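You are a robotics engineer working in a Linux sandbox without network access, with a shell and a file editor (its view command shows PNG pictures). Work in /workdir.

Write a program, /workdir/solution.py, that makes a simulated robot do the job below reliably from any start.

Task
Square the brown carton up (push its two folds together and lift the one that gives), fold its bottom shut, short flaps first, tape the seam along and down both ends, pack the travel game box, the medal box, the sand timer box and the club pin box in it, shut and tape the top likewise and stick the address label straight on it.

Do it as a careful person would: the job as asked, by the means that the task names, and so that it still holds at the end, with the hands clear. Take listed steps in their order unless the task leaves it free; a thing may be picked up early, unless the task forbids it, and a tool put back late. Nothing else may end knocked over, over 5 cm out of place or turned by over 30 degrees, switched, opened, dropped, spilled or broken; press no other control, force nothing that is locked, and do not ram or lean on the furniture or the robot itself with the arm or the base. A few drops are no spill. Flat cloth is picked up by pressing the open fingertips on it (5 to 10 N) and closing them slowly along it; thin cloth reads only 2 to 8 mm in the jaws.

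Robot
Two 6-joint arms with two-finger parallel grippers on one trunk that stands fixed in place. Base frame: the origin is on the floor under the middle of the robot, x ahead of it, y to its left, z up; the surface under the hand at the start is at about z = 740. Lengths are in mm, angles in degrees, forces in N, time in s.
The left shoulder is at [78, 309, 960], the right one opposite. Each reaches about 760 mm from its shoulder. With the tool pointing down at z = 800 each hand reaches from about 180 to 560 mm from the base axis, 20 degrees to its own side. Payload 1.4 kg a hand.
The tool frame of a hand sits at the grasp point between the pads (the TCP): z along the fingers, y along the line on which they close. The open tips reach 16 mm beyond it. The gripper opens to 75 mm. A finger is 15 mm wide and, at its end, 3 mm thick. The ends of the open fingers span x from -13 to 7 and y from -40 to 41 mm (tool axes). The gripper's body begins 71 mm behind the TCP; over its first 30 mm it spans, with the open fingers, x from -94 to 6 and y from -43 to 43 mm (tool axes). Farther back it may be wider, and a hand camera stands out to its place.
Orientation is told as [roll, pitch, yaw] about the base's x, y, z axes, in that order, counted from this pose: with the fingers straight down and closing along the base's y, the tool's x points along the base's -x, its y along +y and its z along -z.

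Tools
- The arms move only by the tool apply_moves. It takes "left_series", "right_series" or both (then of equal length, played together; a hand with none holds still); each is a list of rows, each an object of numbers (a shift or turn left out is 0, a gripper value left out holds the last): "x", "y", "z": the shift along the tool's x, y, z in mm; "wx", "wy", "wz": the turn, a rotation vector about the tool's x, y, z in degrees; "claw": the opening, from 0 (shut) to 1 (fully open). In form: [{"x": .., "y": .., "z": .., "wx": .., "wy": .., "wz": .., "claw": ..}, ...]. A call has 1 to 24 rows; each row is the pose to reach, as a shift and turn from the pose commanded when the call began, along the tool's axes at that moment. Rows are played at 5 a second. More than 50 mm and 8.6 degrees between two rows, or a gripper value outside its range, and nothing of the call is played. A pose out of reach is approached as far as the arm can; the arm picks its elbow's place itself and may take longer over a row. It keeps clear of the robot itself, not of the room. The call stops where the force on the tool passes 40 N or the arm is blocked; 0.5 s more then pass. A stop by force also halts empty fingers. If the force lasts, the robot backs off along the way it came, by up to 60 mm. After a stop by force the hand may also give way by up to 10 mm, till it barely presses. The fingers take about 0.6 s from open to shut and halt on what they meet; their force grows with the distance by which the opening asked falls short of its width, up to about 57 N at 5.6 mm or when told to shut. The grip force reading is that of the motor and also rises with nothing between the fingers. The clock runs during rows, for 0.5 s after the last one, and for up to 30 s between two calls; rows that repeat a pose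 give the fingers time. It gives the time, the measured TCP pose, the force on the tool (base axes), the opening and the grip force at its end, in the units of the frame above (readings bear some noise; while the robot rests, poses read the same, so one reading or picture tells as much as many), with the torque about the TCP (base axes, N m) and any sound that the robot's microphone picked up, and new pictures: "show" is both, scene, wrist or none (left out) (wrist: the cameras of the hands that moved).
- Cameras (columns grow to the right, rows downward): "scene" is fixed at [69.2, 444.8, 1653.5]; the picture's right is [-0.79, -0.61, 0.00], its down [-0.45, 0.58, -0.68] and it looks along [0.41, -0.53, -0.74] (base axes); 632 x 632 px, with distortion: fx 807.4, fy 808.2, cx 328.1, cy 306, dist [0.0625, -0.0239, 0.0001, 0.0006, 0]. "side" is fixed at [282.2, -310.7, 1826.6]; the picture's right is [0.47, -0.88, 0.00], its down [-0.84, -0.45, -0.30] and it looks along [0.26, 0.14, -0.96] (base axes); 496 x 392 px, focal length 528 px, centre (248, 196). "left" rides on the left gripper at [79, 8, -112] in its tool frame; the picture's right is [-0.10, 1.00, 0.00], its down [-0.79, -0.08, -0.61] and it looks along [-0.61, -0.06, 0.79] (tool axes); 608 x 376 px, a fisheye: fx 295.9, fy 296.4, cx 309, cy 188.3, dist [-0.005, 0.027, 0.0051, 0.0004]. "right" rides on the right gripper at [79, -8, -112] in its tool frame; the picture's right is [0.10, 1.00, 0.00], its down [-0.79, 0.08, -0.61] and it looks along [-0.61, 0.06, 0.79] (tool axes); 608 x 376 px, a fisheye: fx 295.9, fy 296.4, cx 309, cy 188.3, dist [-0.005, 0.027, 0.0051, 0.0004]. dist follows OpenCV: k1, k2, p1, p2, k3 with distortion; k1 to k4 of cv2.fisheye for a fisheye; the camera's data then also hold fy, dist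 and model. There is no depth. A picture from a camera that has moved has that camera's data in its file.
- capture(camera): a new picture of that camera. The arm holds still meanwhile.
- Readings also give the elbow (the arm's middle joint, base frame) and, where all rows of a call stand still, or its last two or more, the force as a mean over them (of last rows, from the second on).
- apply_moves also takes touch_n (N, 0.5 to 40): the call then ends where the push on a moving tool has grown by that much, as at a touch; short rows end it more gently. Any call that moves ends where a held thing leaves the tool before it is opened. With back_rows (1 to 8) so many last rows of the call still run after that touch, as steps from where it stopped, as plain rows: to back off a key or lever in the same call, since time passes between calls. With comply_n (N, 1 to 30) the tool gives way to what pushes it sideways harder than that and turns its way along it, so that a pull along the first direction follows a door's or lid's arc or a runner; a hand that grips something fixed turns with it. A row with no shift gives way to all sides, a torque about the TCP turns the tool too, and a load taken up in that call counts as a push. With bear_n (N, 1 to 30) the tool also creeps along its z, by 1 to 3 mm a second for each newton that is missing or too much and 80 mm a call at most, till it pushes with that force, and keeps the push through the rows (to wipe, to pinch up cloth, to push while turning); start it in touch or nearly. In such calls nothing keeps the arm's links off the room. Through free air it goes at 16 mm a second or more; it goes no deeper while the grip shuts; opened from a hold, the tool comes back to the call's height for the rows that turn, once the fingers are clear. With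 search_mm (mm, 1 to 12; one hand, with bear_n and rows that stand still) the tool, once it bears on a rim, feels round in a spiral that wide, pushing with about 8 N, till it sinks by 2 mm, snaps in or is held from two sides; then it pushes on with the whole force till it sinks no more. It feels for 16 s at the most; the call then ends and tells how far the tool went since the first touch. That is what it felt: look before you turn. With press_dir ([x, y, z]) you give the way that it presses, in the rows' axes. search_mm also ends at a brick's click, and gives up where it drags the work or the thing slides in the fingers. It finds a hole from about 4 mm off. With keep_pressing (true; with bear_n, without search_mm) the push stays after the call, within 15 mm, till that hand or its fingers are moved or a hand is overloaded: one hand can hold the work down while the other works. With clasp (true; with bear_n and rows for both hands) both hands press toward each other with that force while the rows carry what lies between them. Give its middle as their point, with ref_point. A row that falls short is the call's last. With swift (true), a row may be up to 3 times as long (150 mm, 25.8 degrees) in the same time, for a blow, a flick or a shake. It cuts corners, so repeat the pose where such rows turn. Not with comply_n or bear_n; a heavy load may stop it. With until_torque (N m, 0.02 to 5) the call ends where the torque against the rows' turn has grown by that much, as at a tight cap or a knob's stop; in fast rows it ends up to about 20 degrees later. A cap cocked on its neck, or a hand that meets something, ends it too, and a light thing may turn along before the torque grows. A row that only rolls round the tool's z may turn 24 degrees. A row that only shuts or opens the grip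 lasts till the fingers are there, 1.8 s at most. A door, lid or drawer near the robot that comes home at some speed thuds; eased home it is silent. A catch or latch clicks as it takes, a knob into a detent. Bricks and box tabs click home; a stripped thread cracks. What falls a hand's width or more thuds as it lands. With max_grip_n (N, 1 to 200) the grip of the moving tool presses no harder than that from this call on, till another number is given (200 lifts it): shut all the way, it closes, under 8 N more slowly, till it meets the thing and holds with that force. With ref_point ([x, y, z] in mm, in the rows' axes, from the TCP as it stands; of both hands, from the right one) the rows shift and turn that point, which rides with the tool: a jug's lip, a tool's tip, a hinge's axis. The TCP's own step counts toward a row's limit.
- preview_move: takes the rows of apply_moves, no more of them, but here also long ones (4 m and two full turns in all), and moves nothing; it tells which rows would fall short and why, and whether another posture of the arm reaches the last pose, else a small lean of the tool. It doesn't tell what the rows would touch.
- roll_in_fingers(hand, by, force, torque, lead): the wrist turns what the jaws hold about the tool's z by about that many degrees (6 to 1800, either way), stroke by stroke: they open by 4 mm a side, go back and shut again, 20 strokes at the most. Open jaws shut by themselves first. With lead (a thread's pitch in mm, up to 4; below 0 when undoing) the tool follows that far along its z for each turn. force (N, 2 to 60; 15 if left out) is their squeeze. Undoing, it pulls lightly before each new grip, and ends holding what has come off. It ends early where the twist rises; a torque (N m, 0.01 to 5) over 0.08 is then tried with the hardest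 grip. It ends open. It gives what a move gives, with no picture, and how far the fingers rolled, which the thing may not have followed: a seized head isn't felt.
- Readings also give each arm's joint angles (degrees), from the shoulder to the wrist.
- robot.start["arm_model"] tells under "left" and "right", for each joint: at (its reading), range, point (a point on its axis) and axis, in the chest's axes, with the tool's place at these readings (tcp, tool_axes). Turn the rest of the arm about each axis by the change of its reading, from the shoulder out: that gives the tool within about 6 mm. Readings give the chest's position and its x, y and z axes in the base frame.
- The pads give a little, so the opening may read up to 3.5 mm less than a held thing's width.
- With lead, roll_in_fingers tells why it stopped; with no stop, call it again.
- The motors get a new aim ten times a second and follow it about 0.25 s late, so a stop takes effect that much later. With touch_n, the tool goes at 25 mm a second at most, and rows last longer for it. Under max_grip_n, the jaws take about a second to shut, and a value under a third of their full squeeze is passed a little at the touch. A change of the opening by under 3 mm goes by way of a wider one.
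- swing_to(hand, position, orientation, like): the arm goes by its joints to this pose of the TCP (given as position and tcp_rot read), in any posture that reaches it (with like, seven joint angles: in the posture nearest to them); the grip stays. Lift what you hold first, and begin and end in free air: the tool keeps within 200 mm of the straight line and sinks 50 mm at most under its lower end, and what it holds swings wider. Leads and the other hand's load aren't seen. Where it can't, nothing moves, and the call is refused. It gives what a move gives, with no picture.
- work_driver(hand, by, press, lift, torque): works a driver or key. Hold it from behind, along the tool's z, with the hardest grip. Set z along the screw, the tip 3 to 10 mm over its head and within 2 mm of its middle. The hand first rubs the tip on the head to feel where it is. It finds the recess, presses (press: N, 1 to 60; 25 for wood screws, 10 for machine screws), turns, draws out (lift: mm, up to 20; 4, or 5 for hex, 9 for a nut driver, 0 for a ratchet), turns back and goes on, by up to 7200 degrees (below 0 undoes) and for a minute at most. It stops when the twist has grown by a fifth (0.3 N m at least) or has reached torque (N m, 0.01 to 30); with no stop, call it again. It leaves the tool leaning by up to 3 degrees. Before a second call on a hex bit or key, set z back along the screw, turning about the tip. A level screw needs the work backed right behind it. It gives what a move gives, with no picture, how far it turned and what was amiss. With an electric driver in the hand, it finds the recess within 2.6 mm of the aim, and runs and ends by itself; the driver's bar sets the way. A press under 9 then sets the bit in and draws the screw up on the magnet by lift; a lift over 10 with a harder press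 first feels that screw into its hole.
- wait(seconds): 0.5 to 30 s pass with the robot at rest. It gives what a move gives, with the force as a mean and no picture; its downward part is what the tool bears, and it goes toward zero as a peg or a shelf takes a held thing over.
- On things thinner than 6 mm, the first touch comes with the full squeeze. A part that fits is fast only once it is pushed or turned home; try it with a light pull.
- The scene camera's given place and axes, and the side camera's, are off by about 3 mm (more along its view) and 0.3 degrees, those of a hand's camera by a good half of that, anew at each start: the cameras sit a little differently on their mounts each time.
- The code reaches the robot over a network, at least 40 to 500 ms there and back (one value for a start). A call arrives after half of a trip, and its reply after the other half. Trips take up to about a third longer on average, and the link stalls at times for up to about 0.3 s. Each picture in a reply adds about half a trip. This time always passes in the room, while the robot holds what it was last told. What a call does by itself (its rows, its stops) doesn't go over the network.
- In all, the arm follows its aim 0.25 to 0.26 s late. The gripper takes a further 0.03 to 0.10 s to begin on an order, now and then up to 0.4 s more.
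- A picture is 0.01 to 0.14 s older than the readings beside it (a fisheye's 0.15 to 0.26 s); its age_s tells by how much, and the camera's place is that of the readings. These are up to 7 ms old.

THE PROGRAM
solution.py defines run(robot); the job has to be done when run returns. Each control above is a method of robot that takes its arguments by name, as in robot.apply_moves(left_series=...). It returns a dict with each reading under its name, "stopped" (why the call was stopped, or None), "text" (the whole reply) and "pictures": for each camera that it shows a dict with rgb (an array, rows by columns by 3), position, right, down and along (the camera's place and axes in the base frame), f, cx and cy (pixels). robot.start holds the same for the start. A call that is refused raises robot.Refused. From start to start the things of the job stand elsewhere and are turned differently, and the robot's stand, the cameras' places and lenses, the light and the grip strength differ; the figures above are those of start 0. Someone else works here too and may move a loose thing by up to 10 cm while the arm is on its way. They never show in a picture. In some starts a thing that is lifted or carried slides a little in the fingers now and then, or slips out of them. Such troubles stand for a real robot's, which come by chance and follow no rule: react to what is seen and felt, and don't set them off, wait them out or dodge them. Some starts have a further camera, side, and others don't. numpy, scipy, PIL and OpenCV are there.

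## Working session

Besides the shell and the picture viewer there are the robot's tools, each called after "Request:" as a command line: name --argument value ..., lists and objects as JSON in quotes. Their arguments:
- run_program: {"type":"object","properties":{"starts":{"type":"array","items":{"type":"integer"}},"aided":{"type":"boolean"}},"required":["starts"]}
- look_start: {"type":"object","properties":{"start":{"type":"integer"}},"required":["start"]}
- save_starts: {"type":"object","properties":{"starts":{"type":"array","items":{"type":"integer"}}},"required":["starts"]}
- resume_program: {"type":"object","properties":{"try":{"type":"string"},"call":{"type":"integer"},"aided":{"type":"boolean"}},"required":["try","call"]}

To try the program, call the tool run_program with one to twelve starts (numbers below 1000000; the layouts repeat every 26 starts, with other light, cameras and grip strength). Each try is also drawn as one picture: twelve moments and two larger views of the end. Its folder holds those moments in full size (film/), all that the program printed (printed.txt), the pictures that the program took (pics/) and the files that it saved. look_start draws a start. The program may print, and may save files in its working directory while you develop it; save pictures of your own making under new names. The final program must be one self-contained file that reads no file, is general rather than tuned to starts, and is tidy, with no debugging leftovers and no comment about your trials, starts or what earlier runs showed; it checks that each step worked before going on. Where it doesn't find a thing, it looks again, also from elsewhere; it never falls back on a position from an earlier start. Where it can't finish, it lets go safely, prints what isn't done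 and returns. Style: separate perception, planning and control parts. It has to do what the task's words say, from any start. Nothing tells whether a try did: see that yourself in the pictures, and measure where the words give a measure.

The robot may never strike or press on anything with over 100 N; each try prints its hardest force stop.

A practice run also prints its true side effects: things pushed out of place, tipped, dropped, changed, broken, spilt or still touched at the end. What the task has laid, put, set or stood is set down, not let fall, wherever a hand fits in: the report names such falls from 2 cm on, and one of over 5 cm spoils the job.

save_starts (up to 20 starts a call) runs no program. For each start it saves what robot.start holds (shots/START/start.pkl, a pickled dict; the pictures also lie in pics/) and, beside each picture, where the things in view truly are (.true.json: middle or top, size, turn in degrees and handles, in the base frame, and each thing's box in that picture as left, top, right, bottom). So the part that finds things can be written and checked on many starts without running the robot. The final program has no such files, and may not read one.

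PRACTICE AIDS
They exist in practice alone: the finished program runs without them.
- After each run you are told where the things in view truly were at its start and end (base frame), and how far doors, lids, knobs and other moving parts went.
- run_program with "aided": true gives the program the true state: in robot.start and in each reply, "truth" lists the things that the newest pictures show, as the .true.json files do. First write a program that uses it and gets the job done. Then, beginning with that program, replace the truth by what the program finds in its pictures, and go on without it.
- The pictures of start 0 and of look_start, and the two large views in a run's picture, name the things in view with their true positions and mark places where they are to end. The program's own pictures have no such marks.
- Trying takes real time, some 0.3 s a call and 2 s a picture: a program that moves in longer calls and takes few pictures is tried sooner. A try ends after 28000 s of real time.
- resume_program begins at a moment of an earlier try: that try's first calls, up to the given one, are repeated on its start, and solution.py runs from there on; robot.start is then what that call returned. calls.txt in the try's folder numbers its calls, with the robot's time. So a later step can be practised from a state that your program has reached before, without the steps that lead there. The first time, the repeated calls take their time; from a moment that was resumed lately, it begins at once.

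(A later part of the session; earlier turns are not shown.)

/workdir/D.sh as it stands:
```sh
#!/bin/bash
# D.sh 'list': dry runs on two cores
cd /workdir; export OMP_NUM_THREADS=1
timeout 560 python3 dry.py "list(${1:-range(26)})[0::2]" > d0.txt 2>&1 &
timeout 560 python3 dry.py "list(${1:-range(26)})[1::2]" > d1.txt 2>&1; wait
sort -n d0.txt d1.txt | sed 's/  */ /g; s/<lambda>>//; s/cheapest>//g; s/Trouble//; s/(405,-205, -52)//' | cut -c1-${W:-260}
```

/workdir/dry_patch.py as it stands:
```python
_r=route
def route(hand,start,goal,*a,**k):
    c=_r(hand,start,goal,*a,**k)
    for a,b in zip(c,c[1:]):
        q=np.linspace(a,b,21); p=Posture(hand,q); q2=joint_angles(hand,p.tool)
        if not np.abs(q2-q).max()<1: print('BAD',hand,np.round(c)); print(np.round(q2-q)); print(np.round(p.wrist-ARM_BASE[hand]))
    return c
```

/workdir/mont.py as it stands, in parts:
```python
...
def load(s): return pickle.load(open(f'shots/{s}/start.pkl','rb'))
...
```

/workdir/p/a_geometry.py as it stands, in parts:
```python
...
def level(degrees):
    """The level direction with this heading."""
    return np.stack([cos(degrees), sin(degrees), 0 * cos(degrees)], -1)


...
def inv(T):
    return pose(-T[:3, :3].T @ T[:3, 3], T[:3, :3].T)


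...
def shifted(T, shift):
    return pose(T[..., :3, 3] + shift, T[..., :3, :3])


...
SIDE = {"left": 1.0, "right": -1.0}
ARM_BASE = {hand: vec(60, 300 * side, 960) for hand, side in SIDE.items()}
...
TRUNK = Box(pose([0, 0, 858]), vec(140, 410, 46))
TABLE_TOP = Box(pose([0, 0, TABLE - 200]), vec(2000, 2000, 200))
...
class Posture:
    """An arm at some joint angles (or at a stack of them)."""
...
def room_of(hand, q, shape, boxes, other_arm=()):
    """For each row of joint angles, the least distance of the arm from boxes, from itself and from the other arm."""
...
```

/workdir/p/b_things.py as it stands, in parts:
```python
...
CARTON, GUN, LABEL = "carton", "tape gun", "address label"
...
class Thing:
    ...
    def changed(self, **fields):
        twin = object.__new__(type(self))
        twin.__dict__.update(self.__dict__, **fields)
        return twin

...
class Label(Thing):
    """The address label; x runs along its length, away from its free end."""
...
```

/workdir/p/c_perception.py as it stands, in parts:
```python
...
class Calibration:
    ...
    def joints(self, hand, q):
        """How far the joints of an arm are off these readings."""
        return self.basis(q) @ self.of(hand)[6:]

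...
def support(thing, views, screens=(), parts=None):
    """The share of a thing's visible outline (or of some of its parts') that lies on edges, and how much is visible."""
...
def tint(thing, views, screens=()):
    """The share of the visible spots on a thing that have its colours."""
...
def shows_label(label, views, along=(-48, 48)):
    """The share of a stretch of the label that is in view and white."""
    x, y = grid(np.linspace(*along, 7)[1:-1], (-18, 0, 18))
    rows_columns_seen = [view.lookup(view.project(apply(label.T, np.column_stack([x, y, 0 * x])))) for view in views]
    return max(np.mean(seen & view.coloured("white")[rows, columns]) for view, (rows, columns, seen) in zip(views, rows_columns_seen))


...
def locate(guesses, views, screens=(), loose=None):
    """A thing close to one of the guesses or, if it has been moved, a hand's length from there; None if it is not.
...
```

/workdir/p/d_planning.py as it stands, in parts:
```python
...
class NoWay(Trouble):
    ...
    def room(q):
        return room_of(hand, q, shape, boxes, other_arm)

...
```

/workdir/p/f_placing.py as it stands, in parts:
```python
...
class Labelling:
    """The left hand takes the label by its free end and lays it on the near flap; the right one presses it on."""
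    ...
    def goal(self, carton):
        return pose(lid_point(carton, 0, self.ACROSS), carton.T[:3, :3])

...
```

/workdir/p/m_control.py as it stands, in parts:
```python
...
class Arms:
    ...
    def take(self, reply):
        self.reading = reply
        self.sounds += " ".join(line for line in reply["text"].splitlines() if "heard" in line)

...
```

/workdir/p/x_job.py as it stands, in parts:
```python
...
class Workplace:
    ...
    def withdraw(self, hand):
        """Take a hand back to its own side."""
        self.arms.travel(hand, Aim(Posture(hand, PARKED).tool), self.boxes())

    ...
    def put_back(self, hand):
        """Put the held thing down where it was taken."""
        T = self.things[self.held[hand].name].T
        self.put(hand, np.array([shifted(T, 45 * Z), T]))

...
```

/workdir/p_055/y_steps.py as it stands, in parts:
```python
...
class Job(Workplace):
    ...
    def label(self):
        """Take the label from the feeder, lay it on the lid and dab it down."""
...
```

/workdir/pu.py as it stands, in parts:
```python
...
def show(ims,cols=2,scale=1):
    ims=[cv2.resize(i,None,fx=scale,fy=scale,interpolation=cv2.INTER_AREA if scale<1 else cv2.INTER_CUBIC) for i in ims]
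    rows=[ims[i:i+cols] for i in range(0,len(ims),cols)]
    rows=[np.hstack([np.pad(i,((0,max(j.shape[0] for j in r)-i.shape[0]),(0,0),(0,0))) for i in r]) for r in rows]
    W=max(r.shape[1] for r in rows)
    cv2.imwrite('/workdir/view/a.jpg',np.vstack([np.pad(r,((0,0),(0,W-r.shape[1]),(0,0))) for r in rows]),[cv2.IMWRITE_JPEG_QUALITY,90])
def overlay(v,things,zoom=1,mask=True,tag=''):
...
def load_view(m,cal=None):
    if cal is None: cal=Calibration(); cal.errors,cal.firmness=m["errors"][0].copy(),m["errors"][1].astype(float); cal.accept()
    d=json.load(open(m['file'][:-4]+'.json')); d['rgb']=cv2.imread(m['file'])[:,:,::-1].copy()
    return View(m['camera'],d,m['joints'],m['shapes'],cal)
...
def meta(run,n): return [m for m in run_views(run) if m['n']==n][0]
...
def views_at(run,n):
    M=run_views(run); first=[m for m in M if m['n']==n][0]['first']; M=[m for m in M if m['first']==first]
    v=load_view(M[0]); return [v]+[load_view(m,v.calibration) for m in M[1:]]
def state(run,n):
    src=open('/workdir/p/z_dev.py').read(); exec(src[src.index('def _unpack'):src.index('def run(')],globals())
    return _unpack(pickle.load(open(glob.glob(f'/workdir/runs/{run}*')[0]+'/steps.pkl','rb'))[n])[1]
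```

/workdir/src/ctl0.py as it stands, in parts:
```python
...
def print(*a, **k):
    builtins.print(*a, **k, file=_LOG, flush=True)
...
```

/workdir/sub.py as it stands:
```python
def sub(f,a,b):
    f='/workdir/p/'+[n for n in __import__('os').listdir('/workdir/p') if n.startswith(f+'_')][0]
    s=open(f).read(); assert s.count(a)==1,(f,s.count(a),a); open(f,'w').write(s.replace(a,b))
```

```bash
cd /workdir; python3 - <<'E'
from sub import sub
sub('d','''    def room(q):
        return room_of(hand, q, shape, boxes, other_arm)
''','''    def room(q):                                                # the wrist has to keep off the first joint's axis too
        wrist_out = ((Posture(hand, q).wrist - ARM_BASE[hand]) * level(-SIDE[hand] * q[:, 0])).sum(-1)
        return np.minimum(room_of(hand, q, shape, boxes, other_arm), wrist_out - 50)
''')
sub('y','''        if "right" in self.held:
            self.put_back("right")
''','''        if "right" in self.held:
            self.withdraw("left")
            self.put_back("right")
''')
E
./D.sh '[7,8,9,10,15,18,23,24]'; cat p/c_perception.py | sed -n 330,613p
```

```text
 7 (405,-220, -50)(405,-175, -95) trL meL taR taR S(405,-220, -50)(405,-175, -95) trL trR meL meR saL saR clL clR taR taR | 568 calls 196 pics 1150s cpu 18
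 8 (405,-220, -50)(405,-175, -95) trL S(444,-133, -50)(444,-133, -82) taR taR S(405,-220, -50)(405,-175, -95) trL trR meL meR saL saR clL clR taR | 551 calls 194 pics 1124s cpu 17
 9 (445,-220, -50)(445,-175, -95) trR meL saL clL taR taR S(445,-220, -50)(445,-175, -95) trL trR meL meR saL saR clL clR taR taR | 588 calls 204 pics 1189s cpu 16
10 (405,-220, -50)(405,-175, -95) trL meR clL S(491,-333, -74)(471,-313, -88) taR taR S(405,-220, -50)(405,-175, -95) trL trR meL meR saL saR clR clR taR taR | 588 calls 206 pics 1204s cpu 18
15 (405,-220, -50)(405,-175, -95) trL meR saL taR taR S(405,-220, -50)(405,-175, -95) trR meL meR saL saR clL clR taR taR | 571 calls 196 pics 1165s cpu 16
18 (405,-220, -50)(405,-175, -85) trR meL saL clL S(531,-318, -73)(431,-278, -82) taR taR S(405,-220, -50)(405,-175, -85) trL trR meL meR saR clL clR taR taR | 589 calls 206 pics 1210s cpu 20
23 (405,-220, -50)(405,-175, -95) trL meL clL S(518,-244, -21)(518,-184, -21) S(518,-184, -21)(498,-144, -82) taR taR S(405,-220, -50)(405,-175, -95) trL trR meL meR saL saR clL clR taR taR | 594 calls 212 pics 1215s cpu 22
24 (405,-220, -50)(405,-175, -95) trL meL taR taR S(405,-220, -50)(405,-175, -95) trL trR meL meR saL saR clL clR taR taR | 567 calls 196 pics 1154s cpu 17
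    ends = np.cumsum([0] + [len(prior) for prior in priors])
    block, shared = [slice(a, b) for a, b in zip(ends, ends[1:])], slice(ends[-1], None)
    firmness = block_diag(np.diag(np.concatenate(priors) ** -2), calibration.accepted[1] * (1 if calibrate else 1e8))
    origin = calibration.accepted[0] if calibrate else calibration.errors
    state = np.concatenate([np.zeros(ends[len(things)]), *[view.own_error for view in views], calibration.errors - origin])
    for radius in radii:
        misses, slopes = [], []
        for (i, thing), (k, view) in itertools.product(enumerate(things), enumerate(views)):
            others = [box for other in things if other is not thing for box in other.boxes()]
            miss, by_thing, by_camera = edge_equations(thing, list(spreads[i]), view, radius, [*screens, *others])
            slope = np.zeros((len(miss), len(state)), np.float32)
            slope[:, block[i]], slope[:, block[k - len(views)]] = by_thing, by_camera[:, :6]
            slope[:, shared][:, Calibration.PARTS[view.camera]] = by_camera
            misses.append(miss[np.isfinite(miss)])
            slopes.append(slope[np.isfinite(miss)])
        miss, slope, step = np.concatenate(misses), np.vstack(slopes).astype(float), 0 * state
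        for scale in np.maximum(1.0, radius / vec(1, 2, 3, 4)):
            weighted = slope.T * (0.15 / (1 + ((miss - slope @ step) / scale) ** 2) ** 2)
            normal = weighted @ slope + firmness
            step = np.linalg.solve(normal, weighted @ miss - firmness @ state)
        state = state + step
        things = [thing.nudged(dict(zip(spread, step[block[i]]))) for i, (thing, spread) in enumerate(zip(things, spreads))]
        if calibrate:
            calibration.errors = origin + state[shared]
            calibration.firmness = np.linalg.inv(np.linalg.inv(normal)[shared, shared])
        for k, view in enumerate(views):
            view.own_error = state[block[k - len(views)]]
            view.update(remask=False)
    return things


def support(thing, views, screens=(), parts=None):
    """The share of a thing's visible outline (or of some of its parts') that lies on edges, and how much is visible."""
    found = visible = 0
    for view in views:
        points, directions, owners = outline(thing, view, screens)
        seen = view.lookup(view.project(points))[2] & (True if parts is None else np.isin(owners, parts))
        if seen.any():
            miss = view.nearest_edges(view.project(points[seen]), view.normals(points[seen], directions[seen]), 4)
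            found += np.sum(np.abs(miss) < 1.2 + 0.8 * view.pixels_per_mm(points[seen]))
            visible += seen.sum()
    return found / max(visible, 1), visible


def align(hand, things, views):
    """A first guess at an arm's joint errors: those that put the things' outlines on the edges in its views."""
    views = [view for view in views if view.camera == hand]
    outlines = [[np.vstack(field) for field in zip(*(outline(thing, view, pitch=12.0)[:2] for thing in things))]
                for view in views]
    random = np.random.default_rng(0)
    mean, covariance = np.zeros(6), np.diag((1.5 * Calibration.JOINT_SPREAD) ** 2)
    for slack, count in ((16, 2000), (12, 600), (9, 400), (7, 300), (5, 300), (4, 300)):
        errors = random.multivariate_normal(mean, covariance, count)
        total = sum(view.edge_score(view.project(points, view.camera_pose(errors)), view.normals(points, directions), slack)
                    for view, (points, directions) in zip(views, outlines))
        elite = errors[np.argsort(-total)[:25]]
        mean, covariance = elite.mean(0), 1.3 * np.cov(elite.T)
    views[0].calibration.of(hand)[6:12] += mean


# =============================================================================
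# PERCEPTION: finding things
# =============================================================================
FINE = (7, 5, 4, 3, 3)


def map_points(height):
    x, y = np.meshgrid(MAP_X, MAP_Y, indexing="ij")
    return np.stack([x, y, np.full(x.shape, height)], -1)


def colour_map(views, colour, height, screens=()):
    """Over the table at this height: the share of the views that show the colour; NaN where none sees."""
    hits = looks = 0
    points = map_points(height)
    for view in views:
        rows, columns, seen = view.lookup(view.project(points))
        if screens:
            seen[seen] = ~hidden([box._replace(half=box.half + 5, round=False) for box in screens], view.eye, points[seen])
        hits, looks = hits + (seen & view.coloured(colour)[rows, columns]), looks + seen
    return np.where(looks > 0, hits / np.maximum(looks, 1), np.nan)


def peaks(chart, size, count):
    """The middles of the strongest blobs of about this size in a map."""
    smooth = cv2.GaussianBlur(np.float32(np.nan_to_num(chart)), (0, 0), size / 3 / CELL)
    top = (smooth == cv2.dilate(smooth, np.ones((9, 9), np.uint8))) & (smooth > max(0.08, 0.4 * smooth.max()))
    return [(MAP_X[i], MAP_Y[j]) for i, j in np.argwhere(top)[np.argsort(-smooth[top])[:count]]]


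def tint(thing, views, screens=()):
    """The share of the visible spots on a thing that have its colours."""
    hits = looks = 0
    for view, (colour, points) in itertools.product(views, paint(thing).items()):
        rows, columns, seen = view.lookup(view.project(points))
        if screens:
            seen &= ~hidden(screens, view.eye, points)
        hits, looks = hits + (seen & view.coloured(colour)[rows, columns]).sum(), looks + seen.sum()
    return hits / max(looks, 1)


def confirmed(guesses, views, reach, turns, screens=()):
    """The best match near the guesses, refined; None if the views do not bear it out."""
    matches = sorted((sweep(guess, views, reach, 4, turns, screens) for guess in guesses), key=lambda match: -match[1])
    for match, _ in matches:
        thing, = refine([match], [match.spread()], views, FINE, screens)
        share, visible = support(thing, views, screens)
        if share > 0.5 and visible > 15 and tint(thing, views, screens) > 0.33:
            return thing
    return None


def find_flat_carton(views):
    """The flat carton, anywhere on the table, with its longer top wall on the right."""
    middle = Carton(460, -240, -60)
    carton, _ = sweep(middle, views, 260, 13, range(-75, 76, 6))
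    return confirmed([carton], views, 16, range(-6, 7, 2))


def find_gun(views, screens=(), floors=()):
    top = TABLE + 2 * Gun.HEIGHT - 5
    hub, roll = (np.nan_to_num(colour_map(views, colour, top)) for colour in ("red", "orange"))
    chart = cv2.GaussianBlur(hub, (0, 0), 4) * cv2.GaussianBlur(roll, (0, 0), 8) * 8
    guesses = []
    for x, y in peaks(chart, 30, 2) + peaks(np.maximum(hub, roll) ** 2, 90, 1 if floors else 0):
        for down in Gun.DOWNS if floors else Gun.DOWNS[:1]:
            guesses.append(best_of([Gun.fallen(down, x, y, yaw) for yaw in range(0, 360, 4)], views, 8, screens))
    return confirmed(guesses, views, 20 if floors else 12, (-6, -3, 0, 3, 6), screens=screens)


def find_label(views, screens=()):
    height = TABLE + Label.HEIGHT
    white, black = (np.nan_to_num(colour_map(views, colour, height)) for colour in ("white", "black"))
    wood = np.nan_to_num(colour_map(views, "brown", height))
    chart = 40 * np.prod([cv2.GaussianBlur(m, (0, 0), size) for m, size in ((white, 4), (black, 10), (wood, 22))], 0)
    guesses = [sweep(Label(on_table(x, y, height, 0)), views, 40, 8, range(-60, 61, 8), screens)[0]
               for x, y in peaks(chart, 30, 3)]
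    return confirmed(guesses, views, 8, (-4, -2, 0, 2, 4), screens)


def find_item(name, views, screens=(), floors=()):
    a, b, c = Item.SIZES[name]
    guesses = []
    for size, floor in itertools.product({(a, b, c), (a, c, b), (b, c, a)} if floors else [(a, b, c)], floors or [TABLE]):
        for x, y in peaks(colour_map(views, ITEM_COLOURS[name], floor + size[2] - 10, screens), size[1], 2):
            item = Item(name, on_table(x, y, floor + size[2] / 2, 0), size)
            guesses.append(sweep(item, views, 30, 6, range(0, 180, 10), screens)[0])
    return confirmed(guesses, views, 4, (-4, 0, 4), screens=screens)


def find(name, views, screens=(), floors=()):
    """The gun, the label or an item, anywhere on the table; None if it is not to be seen.

    For a thing that may have fallen, and so may lie any way up, floors gives the heights of what it may lie on.
    """
    if name == LABEL:
        return find_label(views, screens)
    return find_gun(views, screens, floors) if name == GUN else find_item(name, views, screens, floors)


def shows_label(label, views, along=(-48, 48)):
    """The share of a stretch of the label that is in view and white."""
    x, y = grid(np.linspace(*along, 7)[1:-1], (-18, 0, 18))
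    rows_columns_seen = [view.lookup(view.project(apply(label.T, np.column_stack([x, y, 0 * x])))) for view in views]
    return max(np.mean(seen & view.coloured("white")[rows, columns]) for view, (rows, columns, seen) in zip(views, rows_columns_seen))


def rescan(carton, loose, views, screens):
    """The carton with each of its loose angles, in turn, at another of its values if the views clearly show that."""
    for key, values in loose.items():
        options = [carton] + [carton.skewed(a) if key == "skew" else carton.bent({key: a}) for a in values]
        merits = vec(*[scores(option, views, np.zeros((1, 3)), 3, screens)[0] for option in options])
        carton = options[merits.argmax()] if merits.max() > merits[0] + 5 else carton
    return carton


def candidates(guesses, views, screens, loose):
    """Groups of rough matches, each with the trust that it deserves: as expected, at another skew, and moved."""
    def near(guess):
        return sweep(guess, views, 16, 4, range(-8, 9, 4), screens)[0]

    yield 1.3, [near(guess) for guess in guesses]
    if "skew" in loose:
        matches = [sweep(guesses[0].skewed(skew), views, 132, 11, (-6, 0, 6), screens) for skew in loose["skew"]]
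        yield 1.15, [near(match) for match, _ in sorted(matches, key=lambda match: -match[1])[:3]]
    yield 1.0, [near(sweep(guess, views, 135, 9, range(-42, 43, 6), screens)[0]) for guess in guesses]


def locate(guesses, views, screens=(), loose=None):
    """A thing close to one of the guesses or, if it has been moved, a hand's length from there; None if it is not.

    loose gives the values that its angles may have, as far as they are not known.
    """
    loose, best, most = loose or {}, None, 0
    for trust, matches in candidates(guesses, views, screens, loose):
        for match in matches:
            for view in views:
                view.reset()
            thing, = refine([match], [match.spread(loose)], views, (10, 8) * bool(match.angles) + FINE, screens)
            other = rescan(thing, loose, views, screens)
            if other is not thing:
                thing, = refine([other], [other.spread(loose)], views, FINE, screens)
            share, visible = support(thing, views, screens)
            merit = trust * visible * (share - 0.35)
            #D log(f"   locate {trust} {thing.centre} {thing.yaw:.1f} support {share:.2f}/{visible} tint {tint(thing, views, screens):.2f}", {k if k == "skew" else k[0]: round(thing.angles[k]) for k in thing.spread(loose) if k not in RIGID})
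            if share > thing.LEAST_SUPPORT and visible > 15 and tint(thing, views, screens) > 0.33 and merit > most:
                best, most, errors = thing, merit, [view.own_error for view in views]
                sure = share > thing.LEAST_SUPPORT + 0.17
        if best and sure:
            break
    if best:
        for view, error in zip(views, errors):
            view.reset(error)
    return best


def learn_from(things, spreads, views, screens=()):
    """Fit the calibration along with things that were found, and keep it if the views then agree well."""
    calibration = views[0].calibration
    fitted = refine(things, spreads, views, (4, 4, 3, 3), screens, calibrate=True)
    if support(fitted[0], views, screens)[0] > 0.6:
        calibration.accept()
        return fitted
    calibration.revert()
    return things


def locate_held(thing, tool, views):
    """A thing between the fingers: where it is meant to be, unless it has clearly slid along them or turned."""
    def fitted(guess, spread):
        for view in views:
            view.reset()
        match, = refine([guess], [dict.fromkeys(RIGID, spread)], views, FINE)
        return match, support(match, views)[0]

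    kept, share = fitted(thing, 1.5)
    #D log(f"   held as meant: {share:.2f}")
    if share > 0.8:
        return kept
    x, z = grid(*[range(-24, 25, 4)] * 2)
    shifts = np.column_stack([x, 0 * x, z]) @ tool[:3, :3].T
    turns = np.arange(-32, 33, 4)
    options = [thing.changed(T=tool @ pose(R=rotation(turn * Y)) @ inv(tool) @ thing.T) for turn in turns]
    table = np.array([scores(option, views, shifts, 3) for option in options]) - 0.15 * np.add.outer(np.abs(turns), norm(shifts))
    i, j = np.unravel_index(table.argmax(), table.shape)
    slid, better = fitted(options[i].changed(T=shifted(options[i].T, shifts[j])), 3.0)
    #D log(f"   held: turn {turns[i]} shift {x[j]},{z[j]} support {better:.2f}")
    return slid if better > max(0.68, share + 0.15) else kept if share > 0.6 else thing


def find_table(views, screens):
    """The table's front edge, where its top is bare, and what stands at its back."""
    share = colour_map(views, "brown", TABLE, screens)
    bare = cv2.morphologyEx(np.uint8(~(share < 0.6)), cv2.MORPH_OPEN, np.ones((3, 3), np.uint8)) > 0
    ahead = (MAP_Y > -550) & (MAP_Y < 250)
    edge = MAP_X[np.argmax((share[:, ahead] > 0.5).sum(1) > 1.5 * (share[:, ahead] < 0.5).sum(1) + 10)]
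    over_table = bare[(MAP_X > edge + 20) & (MAP_X < edge + 200)].mean(0) > 0.7
    covered = cv2.blur(np.float32((share < 0.7) & over_table), (5, 5)) > 0.5
    standing = cv2.morphologyEx(np.uint8(covered), cv2.MORPH_OPEN, np.ones((7, 15), np.uint8)) * (MAP_X > edge + 200)[:, None]
    walls = []
    for first in range(0, len(MAP_Y), 10):
        rows = standing[:, first:first + 10].any(1)
        if rows.any():
            walls.append(Box(pose([MAP_X[rows.argmax()] + 150, MAP_Y[first] + 22.5, TABLE]), vec(155, 30, 260)))
    return Table(edge, bare, walls)


def calibrate(views):
    """Fit the arms' and cameras' errors to views of the flat carton from many sides; give the carton."""
    views[0].calibration.revert()
    fixed = [view for view in views if view.camera not in HANDS]
    carton = find_flat_carton(fixed) or find_flat_carton(views)
    if carton is None:
        return None
    for hand in HANDS:
        align(hand, [carton], views)
    for radii in ((12, 9, 7), (7, 5, 4, 3)):
        for view in views:
            view.update()
        carton, = refine([carton], [carton.spread()], views, radii, calibrate=True)
    agreed = all(support(carton, [view for view in views if view.camera == hand])[0] > 0.6 for hand in HANDS)
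    return carton if agreed else None
```

```bash
cd /workdir; rm dry_patch.py; cat pu.py; grep -n "label" runs/055_start27/log.txt | tail -20 | cut -c1-220; python3 - <<'E'
import pickle
for r in ('055_start27','055_start42'):
    f=open(f'runs/{r}/views.pkl','rb'); L=[]
    while 1:
        try: v=pickle.load(f); L.append((v['n'],v['camera']))
        except EOFError: break
    print(r,L[-14:])
E
```

```text
import sys,os,json,glob,pickle,time
def log(*a): print(*a)
for _f in sorted(glob.glob('/workdir/p/[a-y]_*.py')): exec(compile(open(_f).read().replace('#D ','' if os.environ.get('D') and _f[11] in os.environ['D'] else '#'),_f,'exec'))
np.set_printoptions(precision=1,suppress=True,linewidth=180)
def show(ims,cols=2,scale=1):
    ims=[cv2.resize(i,None,fx=scale,fy=scale,interpolation=cv2.INTER_AREA if scale<1 else cv2.INTER_CUBIC) for i in ims]
    rows=[ims[i:i+cols] for i in range(0,len(ims),cols)]
    rows=[np.hstack([np.pad(i,((0,max(j.shape[0] for j in r)-i.shape[0]),(0,0),(0,0))) for i in r]) for r in rows]
    W=max(r.shape[1] for r in rows)
    cv2.imwrite('/workdir/view/a.jpg',np.vstack([np.pad(r,((0,0),(0,W-r.shape[1]),(0,0))) for r in rows]),[cv2.IMWRITE_JPEG_QUALITY,90])
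def overlay(v,things,zoom=1,mask=True,tag=''):
    im=cv2.resize(v.rgb[:,:,::-1].copy(),None,fx=zoom,fy=zoom,interpolation=cv2.INTER_CUBIC)
    if mask:
        cs,_=cv2.findContours(np.uint8(v.blind),cv2.RETR_LIST,cv2.CHAIN_APPROX_SIMPLE); cv2.drawContours(im,[(c*zoom).astype(np.int32) for c in cs],-1,(255,255,0),1)
    for t in things:
        if t is None: continue
        for u in (v.project(outline(t,v).points)+.5)*zoom-.5:
            if np.abs(u).max()<3000: cv2.circle(im,(int(u[0]*8),int(u[1]*8)),7,(255,0,255),-1,cv2.LINE_AA,3)
    cv2.putText(im,str(tag),(4,16),0,.55,(0,0,255),2)
    return im
def start_views(s,cams=('scene','side','left','right')):
    S=pickle.load(open(f'/workdir/shots/{s}/start.pkl','rb')); cal=Calibration()
    J={h:np.delete(S[h+'_joint angles'],2) for h in HANDS}
    return [View(c,S['pictures'][c],J,{h:(75,np.zeros((0,4))) for h in HANDS},cal) for c in cams]
def start_truth(s):
    T={}
    for c in ('scene','side','left','right'): T.update({t['name']:t for t in json.load(open(f'/workdir/shots/{s%26}/pics/000_{c}.true.json'))['things']})
    return T
def true_place(T,n):
    if n not in T: return None
    t=T[n]; c=vec(*t['centre']); yaw=t['yaw']
    if n=='brown carton': c=c+75*level(yaw)
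    if n=='address label': yaw+=90
    return c,yaw
def err(thing,T,n):
    if thing is None: return 'NONE'.ljust(12)
    p=true_place(T,n)
    if p is None: return '?'.ljust(12)
    d=thing.centre-p[0]; return f"{d[0]:3.0f},{d[1]:3.0f},{wrap(thing.yaw-p[1],180 if 'box' in n else 360):3.0f} "
def run_views(d,cal=None,fresh=False):
    d=glob.glob(f'/workdir/runs/{d}*')[0]; out=[]; f=open(d+'/views.pkl','rb'); metas=[]
    while True:
        try: metas.append(pickle.load(f))
        except EOFError: break
    files=sorted(p for p in glob.glob(d+'/pics/*.png') if not os.path.basename(p).startswith('000'))
    files.sort(key=lambda p:int(os.path.basename(p).split('_')[0]))
    for m,p in zip(metas,files[-len(metas):] if len(files)>=len(metas) else files):
        assert p.endswith(m['camera']+'.png'),(p,m['camera']); m['file']=p
    return metas
def load_view(m,cal=None):
    if cal is None: cal=Calibration(); cal.errors,cal.firmness=m["errors"][0].copy(),m["errors"][1].astype(float); cal.accept()
    d=json.load(open(m['file'][:-4]+'.json')); d['rgb']=cv2.imread(m['file'])[:,:,::-1].copy()
    return View(m['camera'],d,m['joints'],m['shapes'],cal)
def cached44(s):
    o=pickle.load(open('/workdir/cache44.pkl','rb'))[s]; M=run_views(f'044_start{s}'); cal=Calibration(); cal.errors=o['err']; V=[load_view(m,cal) for m in M]
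    for v,e in zip(V,o['own']): v.own_error=e; v.update()
    return V,Carton(0,0,0).changed(T=o['c']),Gun(o['g']),Label(o['l'])
def exec_dev():
    for _f in sorted(glob.glob('/workdir/p/[a-y]_*.py')): exec(compile(open(_f).read().replace('#D ',''),_f,'exec'),globals())

def meta(run,n): return [m for m in run_views(run) if m['n']==n][0]
def pic(run,n): return cv2.imread(meta(run,n)['file'])
def views_at(run,n):
    M=run_views(run); first=[m for m in M if m['n']==n][0]['first']; M=[m for m in M if m['first']==first]
    v=load_view(M[0]); return [v]+[load_view(m,v.calibration) for m in M[1:]]
def state(run,n):
    src=open('/workdir/p/z_dev.py').read(); exec(src[src.index('def _unpack'):src.index('def run(')],globals())
    return _unpack(pickle.load(open(glob.glob(f'/workdir/runs/{run}*')[0]+'/steps.pkl','rb'))[n])[1]
4:[25] address label (array([611.9,  99.4, 814.1]), 1.5)
512:[800] == 15 stick the label on t=1234
055_start27 [(785, 'right'), (791, 'right'), (799, 'scene'), (800, 'right'), (803, 'scene'), (804, 'left'), (805, 'right'), (810, 'left'), (811, 'right'), (814, 'scene'), (815, 'right'), (816, 'left'), (832, 'right'), (833, 'scene')]
055_start42 [(839, 'right'), (848, 'right'), (855, 'scene'), (856, 'right'), (859, 'scene'), (860, 'left'), (861, 'right'), (866, 'left'), (867, 'right'), (870, 'scene'), (871, 'right'), (872, 'left'), (891, 'right'), (892, 'scene')]
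```

```bash
cd /workdir; cat p/b_things.py; grep -n "class Labelling" -A48 p/f_placing.py
```

```text
# =============================================================================
# MODELS: the things of the job
# =============================================================================
CARTON, GUN, LABEL = "carton", "tape gun", "address label"
RIGID = ("x", "y", "z", "rx", "ry", "rz")


class Thing:
    """A pose, and the angles of whatever bends."""

    WEIGHT, MASS_CENTRE = 0.6, np.zeros(3)
    LEAST_SUPPORT = 0.5                                         # the share of its outline that a match must show
    rest = np.eye(4)                                            # how it is turned from lying as it should

    def __init__(self, T, angles=None):
        self.T, self.angles = T, angles or {}

    def changed(self, **fields):
        twin = object.__new__(type(self))
        twin.__dict__.update(self.__dict__, **fields)
        return twin

    def bent(self, angles):
        return self.changed(angles={**self.angles, **angles})

    def nudged(self, steps):
        """The thing after small steps along or about its level axes (RIGID) and of its angles."""
        motion = [steps.get(key, 0.0) for key in RIGID]
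        thing = self.bent({key: self.angles[key] + step for key, step in steps.items() if key not in RIGID})
        thing.T = self.T @ inv(self.rest) @ pose(motion[:3], rotation(motion[3:])) @ self.rest
        return thing

    @property
    def centre(self):
        return self.T[:3, 3]

    @property
    def yaw(self):
        return heading(self.T[:3, 0])

    def spread(self, loose=()):
        """What may differ from a good guess, and by how much."""
        return {"x": 15.0, "y": 15.0, "rz": 8.0, **dict.fromkeys(loose, 5.0)}

    def parts(self):
        """Its boxes in its own frame."""
        raise NotImplementedError

    def boxes(self):
        return [box._replace(T=self.T @ box.T) for box in self.parts()]

    def obstacles(self):
        return self.boxes()

    @property
    def rise(self):
        """The height of its middle over its lowest point."""
        def depth(T, half, is_round):
            slopes = np.abs(T[2, :3])
            return (half[0] * norm(slopes[:2]) + half[2] * slopes[2] if is_round else half @ slopes) - T[2, 3]

        return self.centre[2] + max(depth(*box) for box in self.boxes())


# The carton's inner length and width, its board, and the length of its flaps.
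LENGTH, WIDTH, BOARD, FLAP = 220.0, 150.0, 3.5, 75.0
WALLS = ("near", "right", "far", "left")
SHORT, LONG = ("left", "right"), ("far", "near")
HALF_WALL = {"near": 50.5, "far": 50.5, "left": 47.0, "right": 47.0}
UPPER, LOWER = 1, -1
HALF_LENGTH = LENGTH / 2 + BOARD


class Carton(Thing):
    """Its frame is level when it rests, in the middle of the tube, with x along the long walls to the right.

    Standing, the tube's axis is z and the flaps (wall, UPPER) are on top. Lying, the "near" wall is on the
    table and the UPPER flaps point along y. "skew" is the angle between a long and a short wall.
    """

    LEAST_SUPPORT = 0.56

    def __init__(self, x, y, yaw):
        super().__init__(on_table(x, y, 0, yaw), {"skew": 2.0, **{(w, e): 0.0 for w in WALLS for e in (UPPER, LOWER)}})
        self.lying = True
        self.T = self.resting().T

    def panels(self):
        """Walls and flaps by name, as boxes in the carton's frame; a panel's z points inward."""
        across = WIDTH / 2 * level(self.angles["skew"])
        corners = [LENGTH / 2 * a * X + b * across for a, b in ((-1, -1), (1, -1), (1, 1), (-1, 1))]
        tube = pose(R=np.column_stack([X, Z, Y]) if self.lying else np.eye(3))
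        panels = {}
        for wall, a, b in zip(WALLS, corners, corners[1:] + corners[:1]):
            along, half, height = tube[:3, :3] @ unit(b - a), norm(b - a) / 2, HALF_WALL[wall]
            inward = tube[:3, :3] @ vec(a[1] - b[1], b[0] - a[0], 0) / (2 * half)
            middle, up = tube[:3, :3] @ (a + b) / 2, tube[:3, 2]
            panels[wall] = Box(pose(middle - inward * BOARD / 2, np.column_stack([along, up, inward])),
                               vec(half, height, BOARD / 2))
            for end in (UPPER, LOWER):
                c, s = cos(self.angles[wall, end]), sin(self.angles[wall, end])
                out, face = c * end * up + s * inward, c * inward - s * end * up
                panels[wall, end] = Box(pose(middle + end * height * up + out * FLAP / 2 - face * BOARD / 2,
                                             np.column_stack([along, out, face])), vec(half - 2.5, FLAP / 2, BOARD / 2))
        return panels

    def parts(self):
        return list(self.panels().values())

    def spread(self, loose=()):
        springy = [key for key, angle in self.angles.items() if 10 < angle != 90]
        return super().spread([*springy, *loose])

    def resting(self):
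        """The carton level on the table, with its middle where it is."""
        depth = max(np.abs(box.T[2, :3]) @ box.half - box.T[2, 3] for box in self.parts())
        return self.changed(T=on_table(*self.centre[:2], TABLE + depth, self.yaw))

    def at(self, x, y, yaw):
        return self.changed(T=on_table(x, y, self.centre[2], yaw))

    def skewed(self, skew):
        """The lying carton at another skew, with its lowest wall where it is."""
        slide = WIDTH / 2 * (cos(skew) - cos(self.angles["skew"]))
        return self.nudged({"x": slide}).bent({"skew": skew}).resting()

    def sheared(self, skew):
        """The standing carton at another skew, with its short walls facing as before."""
        return self.at(*self.centre[:2], self.yaw + self.angles["skew"] - skew).bent({"skew": skew})

    def rolled(self):
        """The carton after a quarter turn about its length, with its near side going up."""
        if self.lying:
            flaps = {(wall, -end): self.angles[wall, end] for wall in WALLS for end in (UPPER, LOWER)}
            return self.changed(lying=False).bent(flaps).resting()
        opposite = {"near": "far", "far": "near", "left": "left", "right": "right"}
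        flaps = {(opposite[wall], end): self.angles[wall, end] for wall in WALLS for end in (UPPER, LOWER)}
        return self.changed(lying=True).bent({**flaps, "skew": 180 - self.angles["skew"]}).resting()

    def folded(self, walls, angle, end=UPPER):
        return self.bent({(wall, end): angle for wall in walls})

    def flap_point(self, wall, angle, radius):
        """A point on the outside of an upper flap at this angle, the way out along the flap, and the way into it."""
        T = self.T @ self.folded([wall], angle).panels()[wall, UPPER].T
        return apply(T, [0, radius - FLAP / 2, -BOARD / 2]), T[:3, 1], T[:3, 2]

    @property
    def flat(self):
        return self.lying and self.angles["skew"] < 10

    @property
    def top(self):
        """The height of the lying carton, or of the standing one when it is shut."""
        return self.centre[2] + WIDTH / 2 * sin(self.angles["skew"]) + BOARD if self.lying else self.lid

    @property
    def lid(self):
        """The height of the standing carton when it is shut."""
        return self.centre[2] + HALF_WALL["near"] + BOARD


class Item(Thing):
    """One of the boxes to pack; x runs along its longer level side."""

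    SIZES = {"travel game box": (115, 52, 34), "medal box": (56, 50, 26), "sand timer box": (85, 34, 34),
             "club pin box": (60, 40, 24)}

    def __init__(self, name, T, size=None):
        super().__init__(T)
        self.name, self.size = name, vec(*(size or self.SIZES[name]))

    def parts(self):
        return [Box(pose(), self.size / 2)]


class Gun(Thing):
    """The tape gun. It lies on its side with x toward the roller and the tape's way out on its -y side."""

    ROLLER, ROLLER_RADIUS = vec(141, -50, 0), 12.5
    HEIGHT, HANDLE_WIDTH, HANDLE_HEIGHT, WEIGHT, MASS_CENTRE = 29.0, 22.0, 32.0, 4.2, vec(20, 0, 0)
    ROLL, HANDLE = vec(37, 7, 0), vec(-86, -17, 0)
    BALLS = np.vstack([rod((-140, -17, 0), (-20, -17, 0), 20, 20), rod((60, -30, 0), (115, -35, 0), 28, 20),
                       [[*(vec(37, 7, 0) + 30 * level(a)), 29] for a in range(0, 360, 45)],
                       rod((141, -50, -18), (141, -50, 18), 12.5, 18)])

    DOWNS = -Z, level(111), level(263), Z                       # where down can be: lying, on either edge, overturned

    @classmethod
    def fallen(cls, down, x, y, yaw):
        """The gun at rest with this way of its own downward, and its roll over a place."""
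        gun = cls(on_table(x, y, 0, yaw) @ pose(R=axes(-down, x=X).T) @ pose(-cls.ROLL))
        return gun.changed(T=shifted(gun.T, (TABLE + gun.rise - gun.centre[2]) * Z), rest=pose(R=axes(-down, x=X).T))

    @property
    def upright(self):
        return self.rest[2, 2] > 0.9

    @property
    def rise(self):
        return self.HEIGHT if self.T[2, 2] > 0.99 else super().rise

    def spread(self, loose=()):
        return {**super().spread(), **({} if self.upright else {"z": 2.0, "rx": 2.0, "ry": 2.0})}

    def parts(self):
        return [Box(pose(self.HANDLE), vec(64, 11, 16)), Box(pose(self.ROLL), vec(55, 55, 24), True),
                Box(pose(self.ROLL + 24 * Z), vec(37, 37, 1), True), Box(pose(self.ROLLER), vec(12.5, 12.5, 26), True)]

    def obstacles(self):
        return self.boxes() + [Box(self.T @ pose([95, -30, 0]), vec(50, 28, 29))]


class Label(Thing):
    """The address label; x runs along its length, away from its free end."""

    HALF, HEIGHT = vec(48, 32, 0.2), 75.0

    def spread(self, loose=()):
        return {**super().spread(), "z": 1.5}

    def parts(self):
        return [Box(pose(), self.HALF)]

    def feeder(self):
        """The feeder that the label lies on."""
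        return Box(self.T @ pose([33, 0, -self.HEIGHT / 2 - 0.5]), vec(61, 60, self.HEIGHT / 2))

    def obstacles(self):
        return [self.feeder(), Box(self.T @ pose(-3 * Z), self.HALF + 3)]


CELL = 5.0
MAP_X, MAP_Y = np.arange(150, 900, CELL), np.arange(-850, 500, CELL)


class Table(namedtuple("Table", "edge bare walls")):
    """The x of the front edge, a map of the top (true where nothing unknown is), and boxes round what stands there."""

    def holds(self, points):
        """Whether the table is bare under each set of points."""
        i = np.clip((points[..., 0] - MAP_X[0]) / CELL, 0, len(MAP_X) - 1).astype(int)
        j = np.clip((points[..., 1] - MAP_Y[0]) / CELL, 0, len(MAP_Y) - 1).astype(int)
        return (self.bare[i, j] & (points[..., 0] > self.edge)).all(-1)


187:class Labelling:
188-    """The left hand takes the label by its free end and lays it on the near flap; the right one presses it on."""
189-
190-    BITE, OPENING, ACROSS = 16.0, 22.0, -40.0
191-
192-    def __init__(self, label, carton, boxes):
193-        options = grid(range(-40, 41, 10), range(15, 36, 5), (-1, 1))
194-        about = boxes + carton.boxes()
195-        stages = [(self.take(label.T, back, options), about) for back in (0, 45)]
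196-        stages += [(self.take(shifted(label.T, 60 * Z), 30, options), about), (self.lay(carton, 8, style=options), about)]
197-        choice = choose("left", stages, np.abs(options[0]) / 2 + np.abs(options[1] - 20), self.OPENING, needed=2)
198-        self.style = [option[choice.index] for option in options]
199-        R = ORIENTATIONS[slant(ORIENTATIONS, -Z) < 51]
200-        stages = [(self.press(carton, along, 0, up, R=R), about) for along, up in ((30, 0), (30, 40))]
201-        self.R = R[choose("right", stages, np.abs(slant(R, -Z) - 20) / 3, other_arm=choice.arm[3:]).index]
202-
203-    def take(self, T, back=0.0, style=None, steeper=0.0):
204-        """The aim at which the fingers have the free end of a label at T between them, or are back from there."""
205-        swing, pitch, flip = style or self.style
206-        R = axes(mix(level(swing), -Z, pitch), y=np.multiply.outer(flip, Z))
207-        R = T[:3, :3] @ rotation(steeper * Y) @ R
208-        return reach(apply(T, [self.BITE - Label.HALF[0] - back, 0, 0]), R)
209-
210-    def goal(self, carton):
211-        return pose(lid_point(carton, 0, self.ACROSS), carton.T[:3, :3])
212-
213-    def lay(self, carton, up, back=0.0, style=None):
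214-        return self.take(shifted(self.goal(carton), up * Z), back, style, steeper=15)
215-
216-    def press(self, carton, along, across, up=0.0, force=0.0, R=None):
217-        return touch(apply(self.goal(carton), [along, across, up]), self.R if R is None else R, -Z, force)
218-
219-
220-# =============================================================================
221-# PLANNING: where to work
222-# =============================================================================
223-def zone(carton, left, right, near, far, height=200.0):
224-    """A box on the table that reaches this far from the carton's middle."""
225-    middle = pose([(right - left) / 2, (far - near) / 2, 0])
226-    return Box(on_table(*carton.centre[:2], TABLE, carton.yaw) @ middle, vec((left + right) / 2, (near + far) / 2, height))
227-
228-
229-def room_between(zones, boxes):
230-    """How far some zones are from the things that stand on the table."""
231-    x, y = grid(np.linspace(-1, 1, 17), np.linspace(-1, 1, 13))
232-    points = np.vstack([apply(T, np.column_stack([x, y, 0 * x]) * half + 15 * Z) for T, half, _ in zones])
233-    return room_to_boxes(np.column_stack([points, 0 * points[:, 0]]), [box for box in boxes if box is not TABLE_TOP])
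234-
235-
```

```bash
cd /workdir; cat > t_lab.py <<'E'
from pu import *
ims=[]
for run,n0,nl,ne in (('055_start27',800,810,832),('055_start42',856,866,891)):
    st=state(run,n0); label=st['things'][LABEL]; carton=st['things'][CARTON]
    plan=Labelling(label,carton,[TRUNK,TABLE_TOP])
    grasp=inv(label.T)@plan.take(label.T).T
    for n in (nl,nl+6):
        v=[v for v in views_at(run,n) if v.camera=='left']; m=meta(run,n)
        q=m['joints']['left']; T=Posture('left',q+v[0].calibration.joints('left',q)).tool
        L=label.changed(T=T@inv(grasp))
        m['shapes']={h:(o,np.zeros((0,4))) for h,(o,b) in m['shapes'].items()}; v=[load_view(m)]
        print(run,n,'shows',shows_label(L,v,(-30,10)))
        ims.append(overlay(v[0],[L],tag=n))
    V=[load_view(meta(run,ne))]; V.append(load_view(meta(run,ne+1),V[0].calibration))
    c=locate([carton],V); print(c.centre,c.yaw)
    l=locate([Label(shifted(plan.goal(c),0.5*Z))],V); print(l and (l.centre,l.yaw,support(l,V),tint(l,V)), plan.goal(c)[:3,3])
    ims+= [overlay(V[0],[l])]
show(ims,3,.8)
E
OMP_NUM_THREADS=1 timeout 300 python3 t_lab.py
```

```text
055_start27 810 shows 0.5333333333333333
055_start27 816 shows 0.26666666666666666
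[ 402.1 -198.1  794. ] -55.84997533321549
(array([ 367.2, -225.2,  848.2]), -55.411278263102886, (np.float64(1.0), np.int64(55)), np.float64(0.5454545454545454)) [ 369.  -220.6  848. ]
055_start42 866 shows 0.4
055_start42 872 shows 0.0
[ 404.6 -212.2  794. ] -51.73731257460439
(array([ 377.5, -242.5,  848. ]), -51.45924274835397, (np.float64(1.0), np.int64(63)), np.float64(0.5662650602409639)) [ 373.2 -236.9  848. ]
```

View /workdir/view/a.jpg

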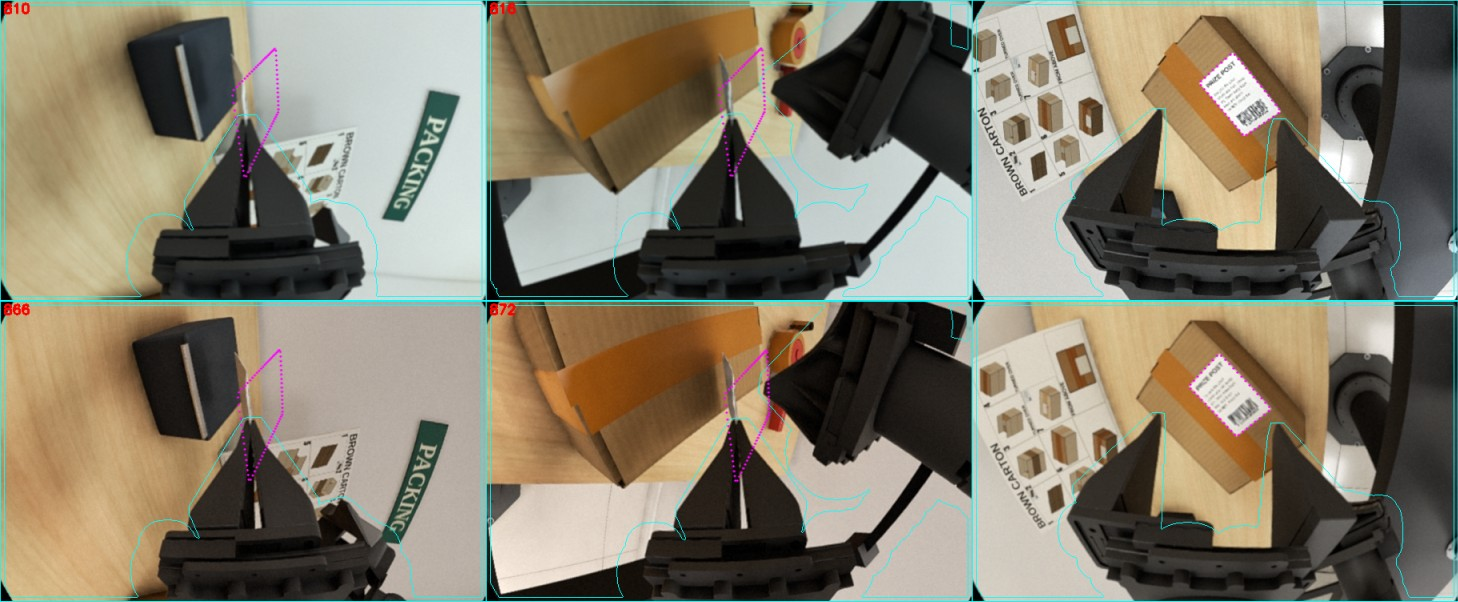

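```bash
cd /workdir; cat > t_lab.py <<'E'
from pu import *
ims=[]
for run,n0,nl,ne in (('055_start27',800,810,832),('055_start42',856,866,891)):
    st=state(run,n0); label=st['things'][LABEL]; carton=st['things'][CARTON]
    plan=Labelling(label,carton,[TRUNK,TABLE_TOP]); print(plan.style)
    grasp=inv(label.T)@plan.take(label.T,steeper=-plan.style[1]).T
    for n in (nl+1,nl+4,nl+5):
        m=meta(run,n); m['shapes']={h:(o,np.zeros((0,4))) for h,(o,b) in m['shapes'].items()}; v=[load_view(m)]
        q=m['joints']['left']; T=Posture('left',q+v[0].calibration.joints('left',q)).tool
        L=label.changed(T=T@inv(grasp))
        print(run,n,'shows',shows_label(L,v,(-30,10)),shows_label(L,v,(-30,48)),shows_label(label,v))
        ims.append(overlay(v[0],[L],tag=n))
show(ims,3,.8)
E
OMP_NUM_THREADS=1 timeout 300 python3 t_lab.py
```

```text
[np.float64(0.0), np.float64(20.0), np.float64(1.0)]
055_start27 811 shows 0.9333333333333333 1.0 0.0
055_start27 814 shows 0.0 0.0 0.2
055_start27 815 shows 1.0 0.8666666666666667 0.0
[np.float64(0.0), np.float64(20.0), np.float64(1.0)]
055_start42 867 shows 0.9333333333333333 0.8 0.26666666666666666
055_start42 870 shows 0.2 0.13333333333333333 0.0
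055_start42 871 shows 0.6 0.8666666666666667 0.0
```

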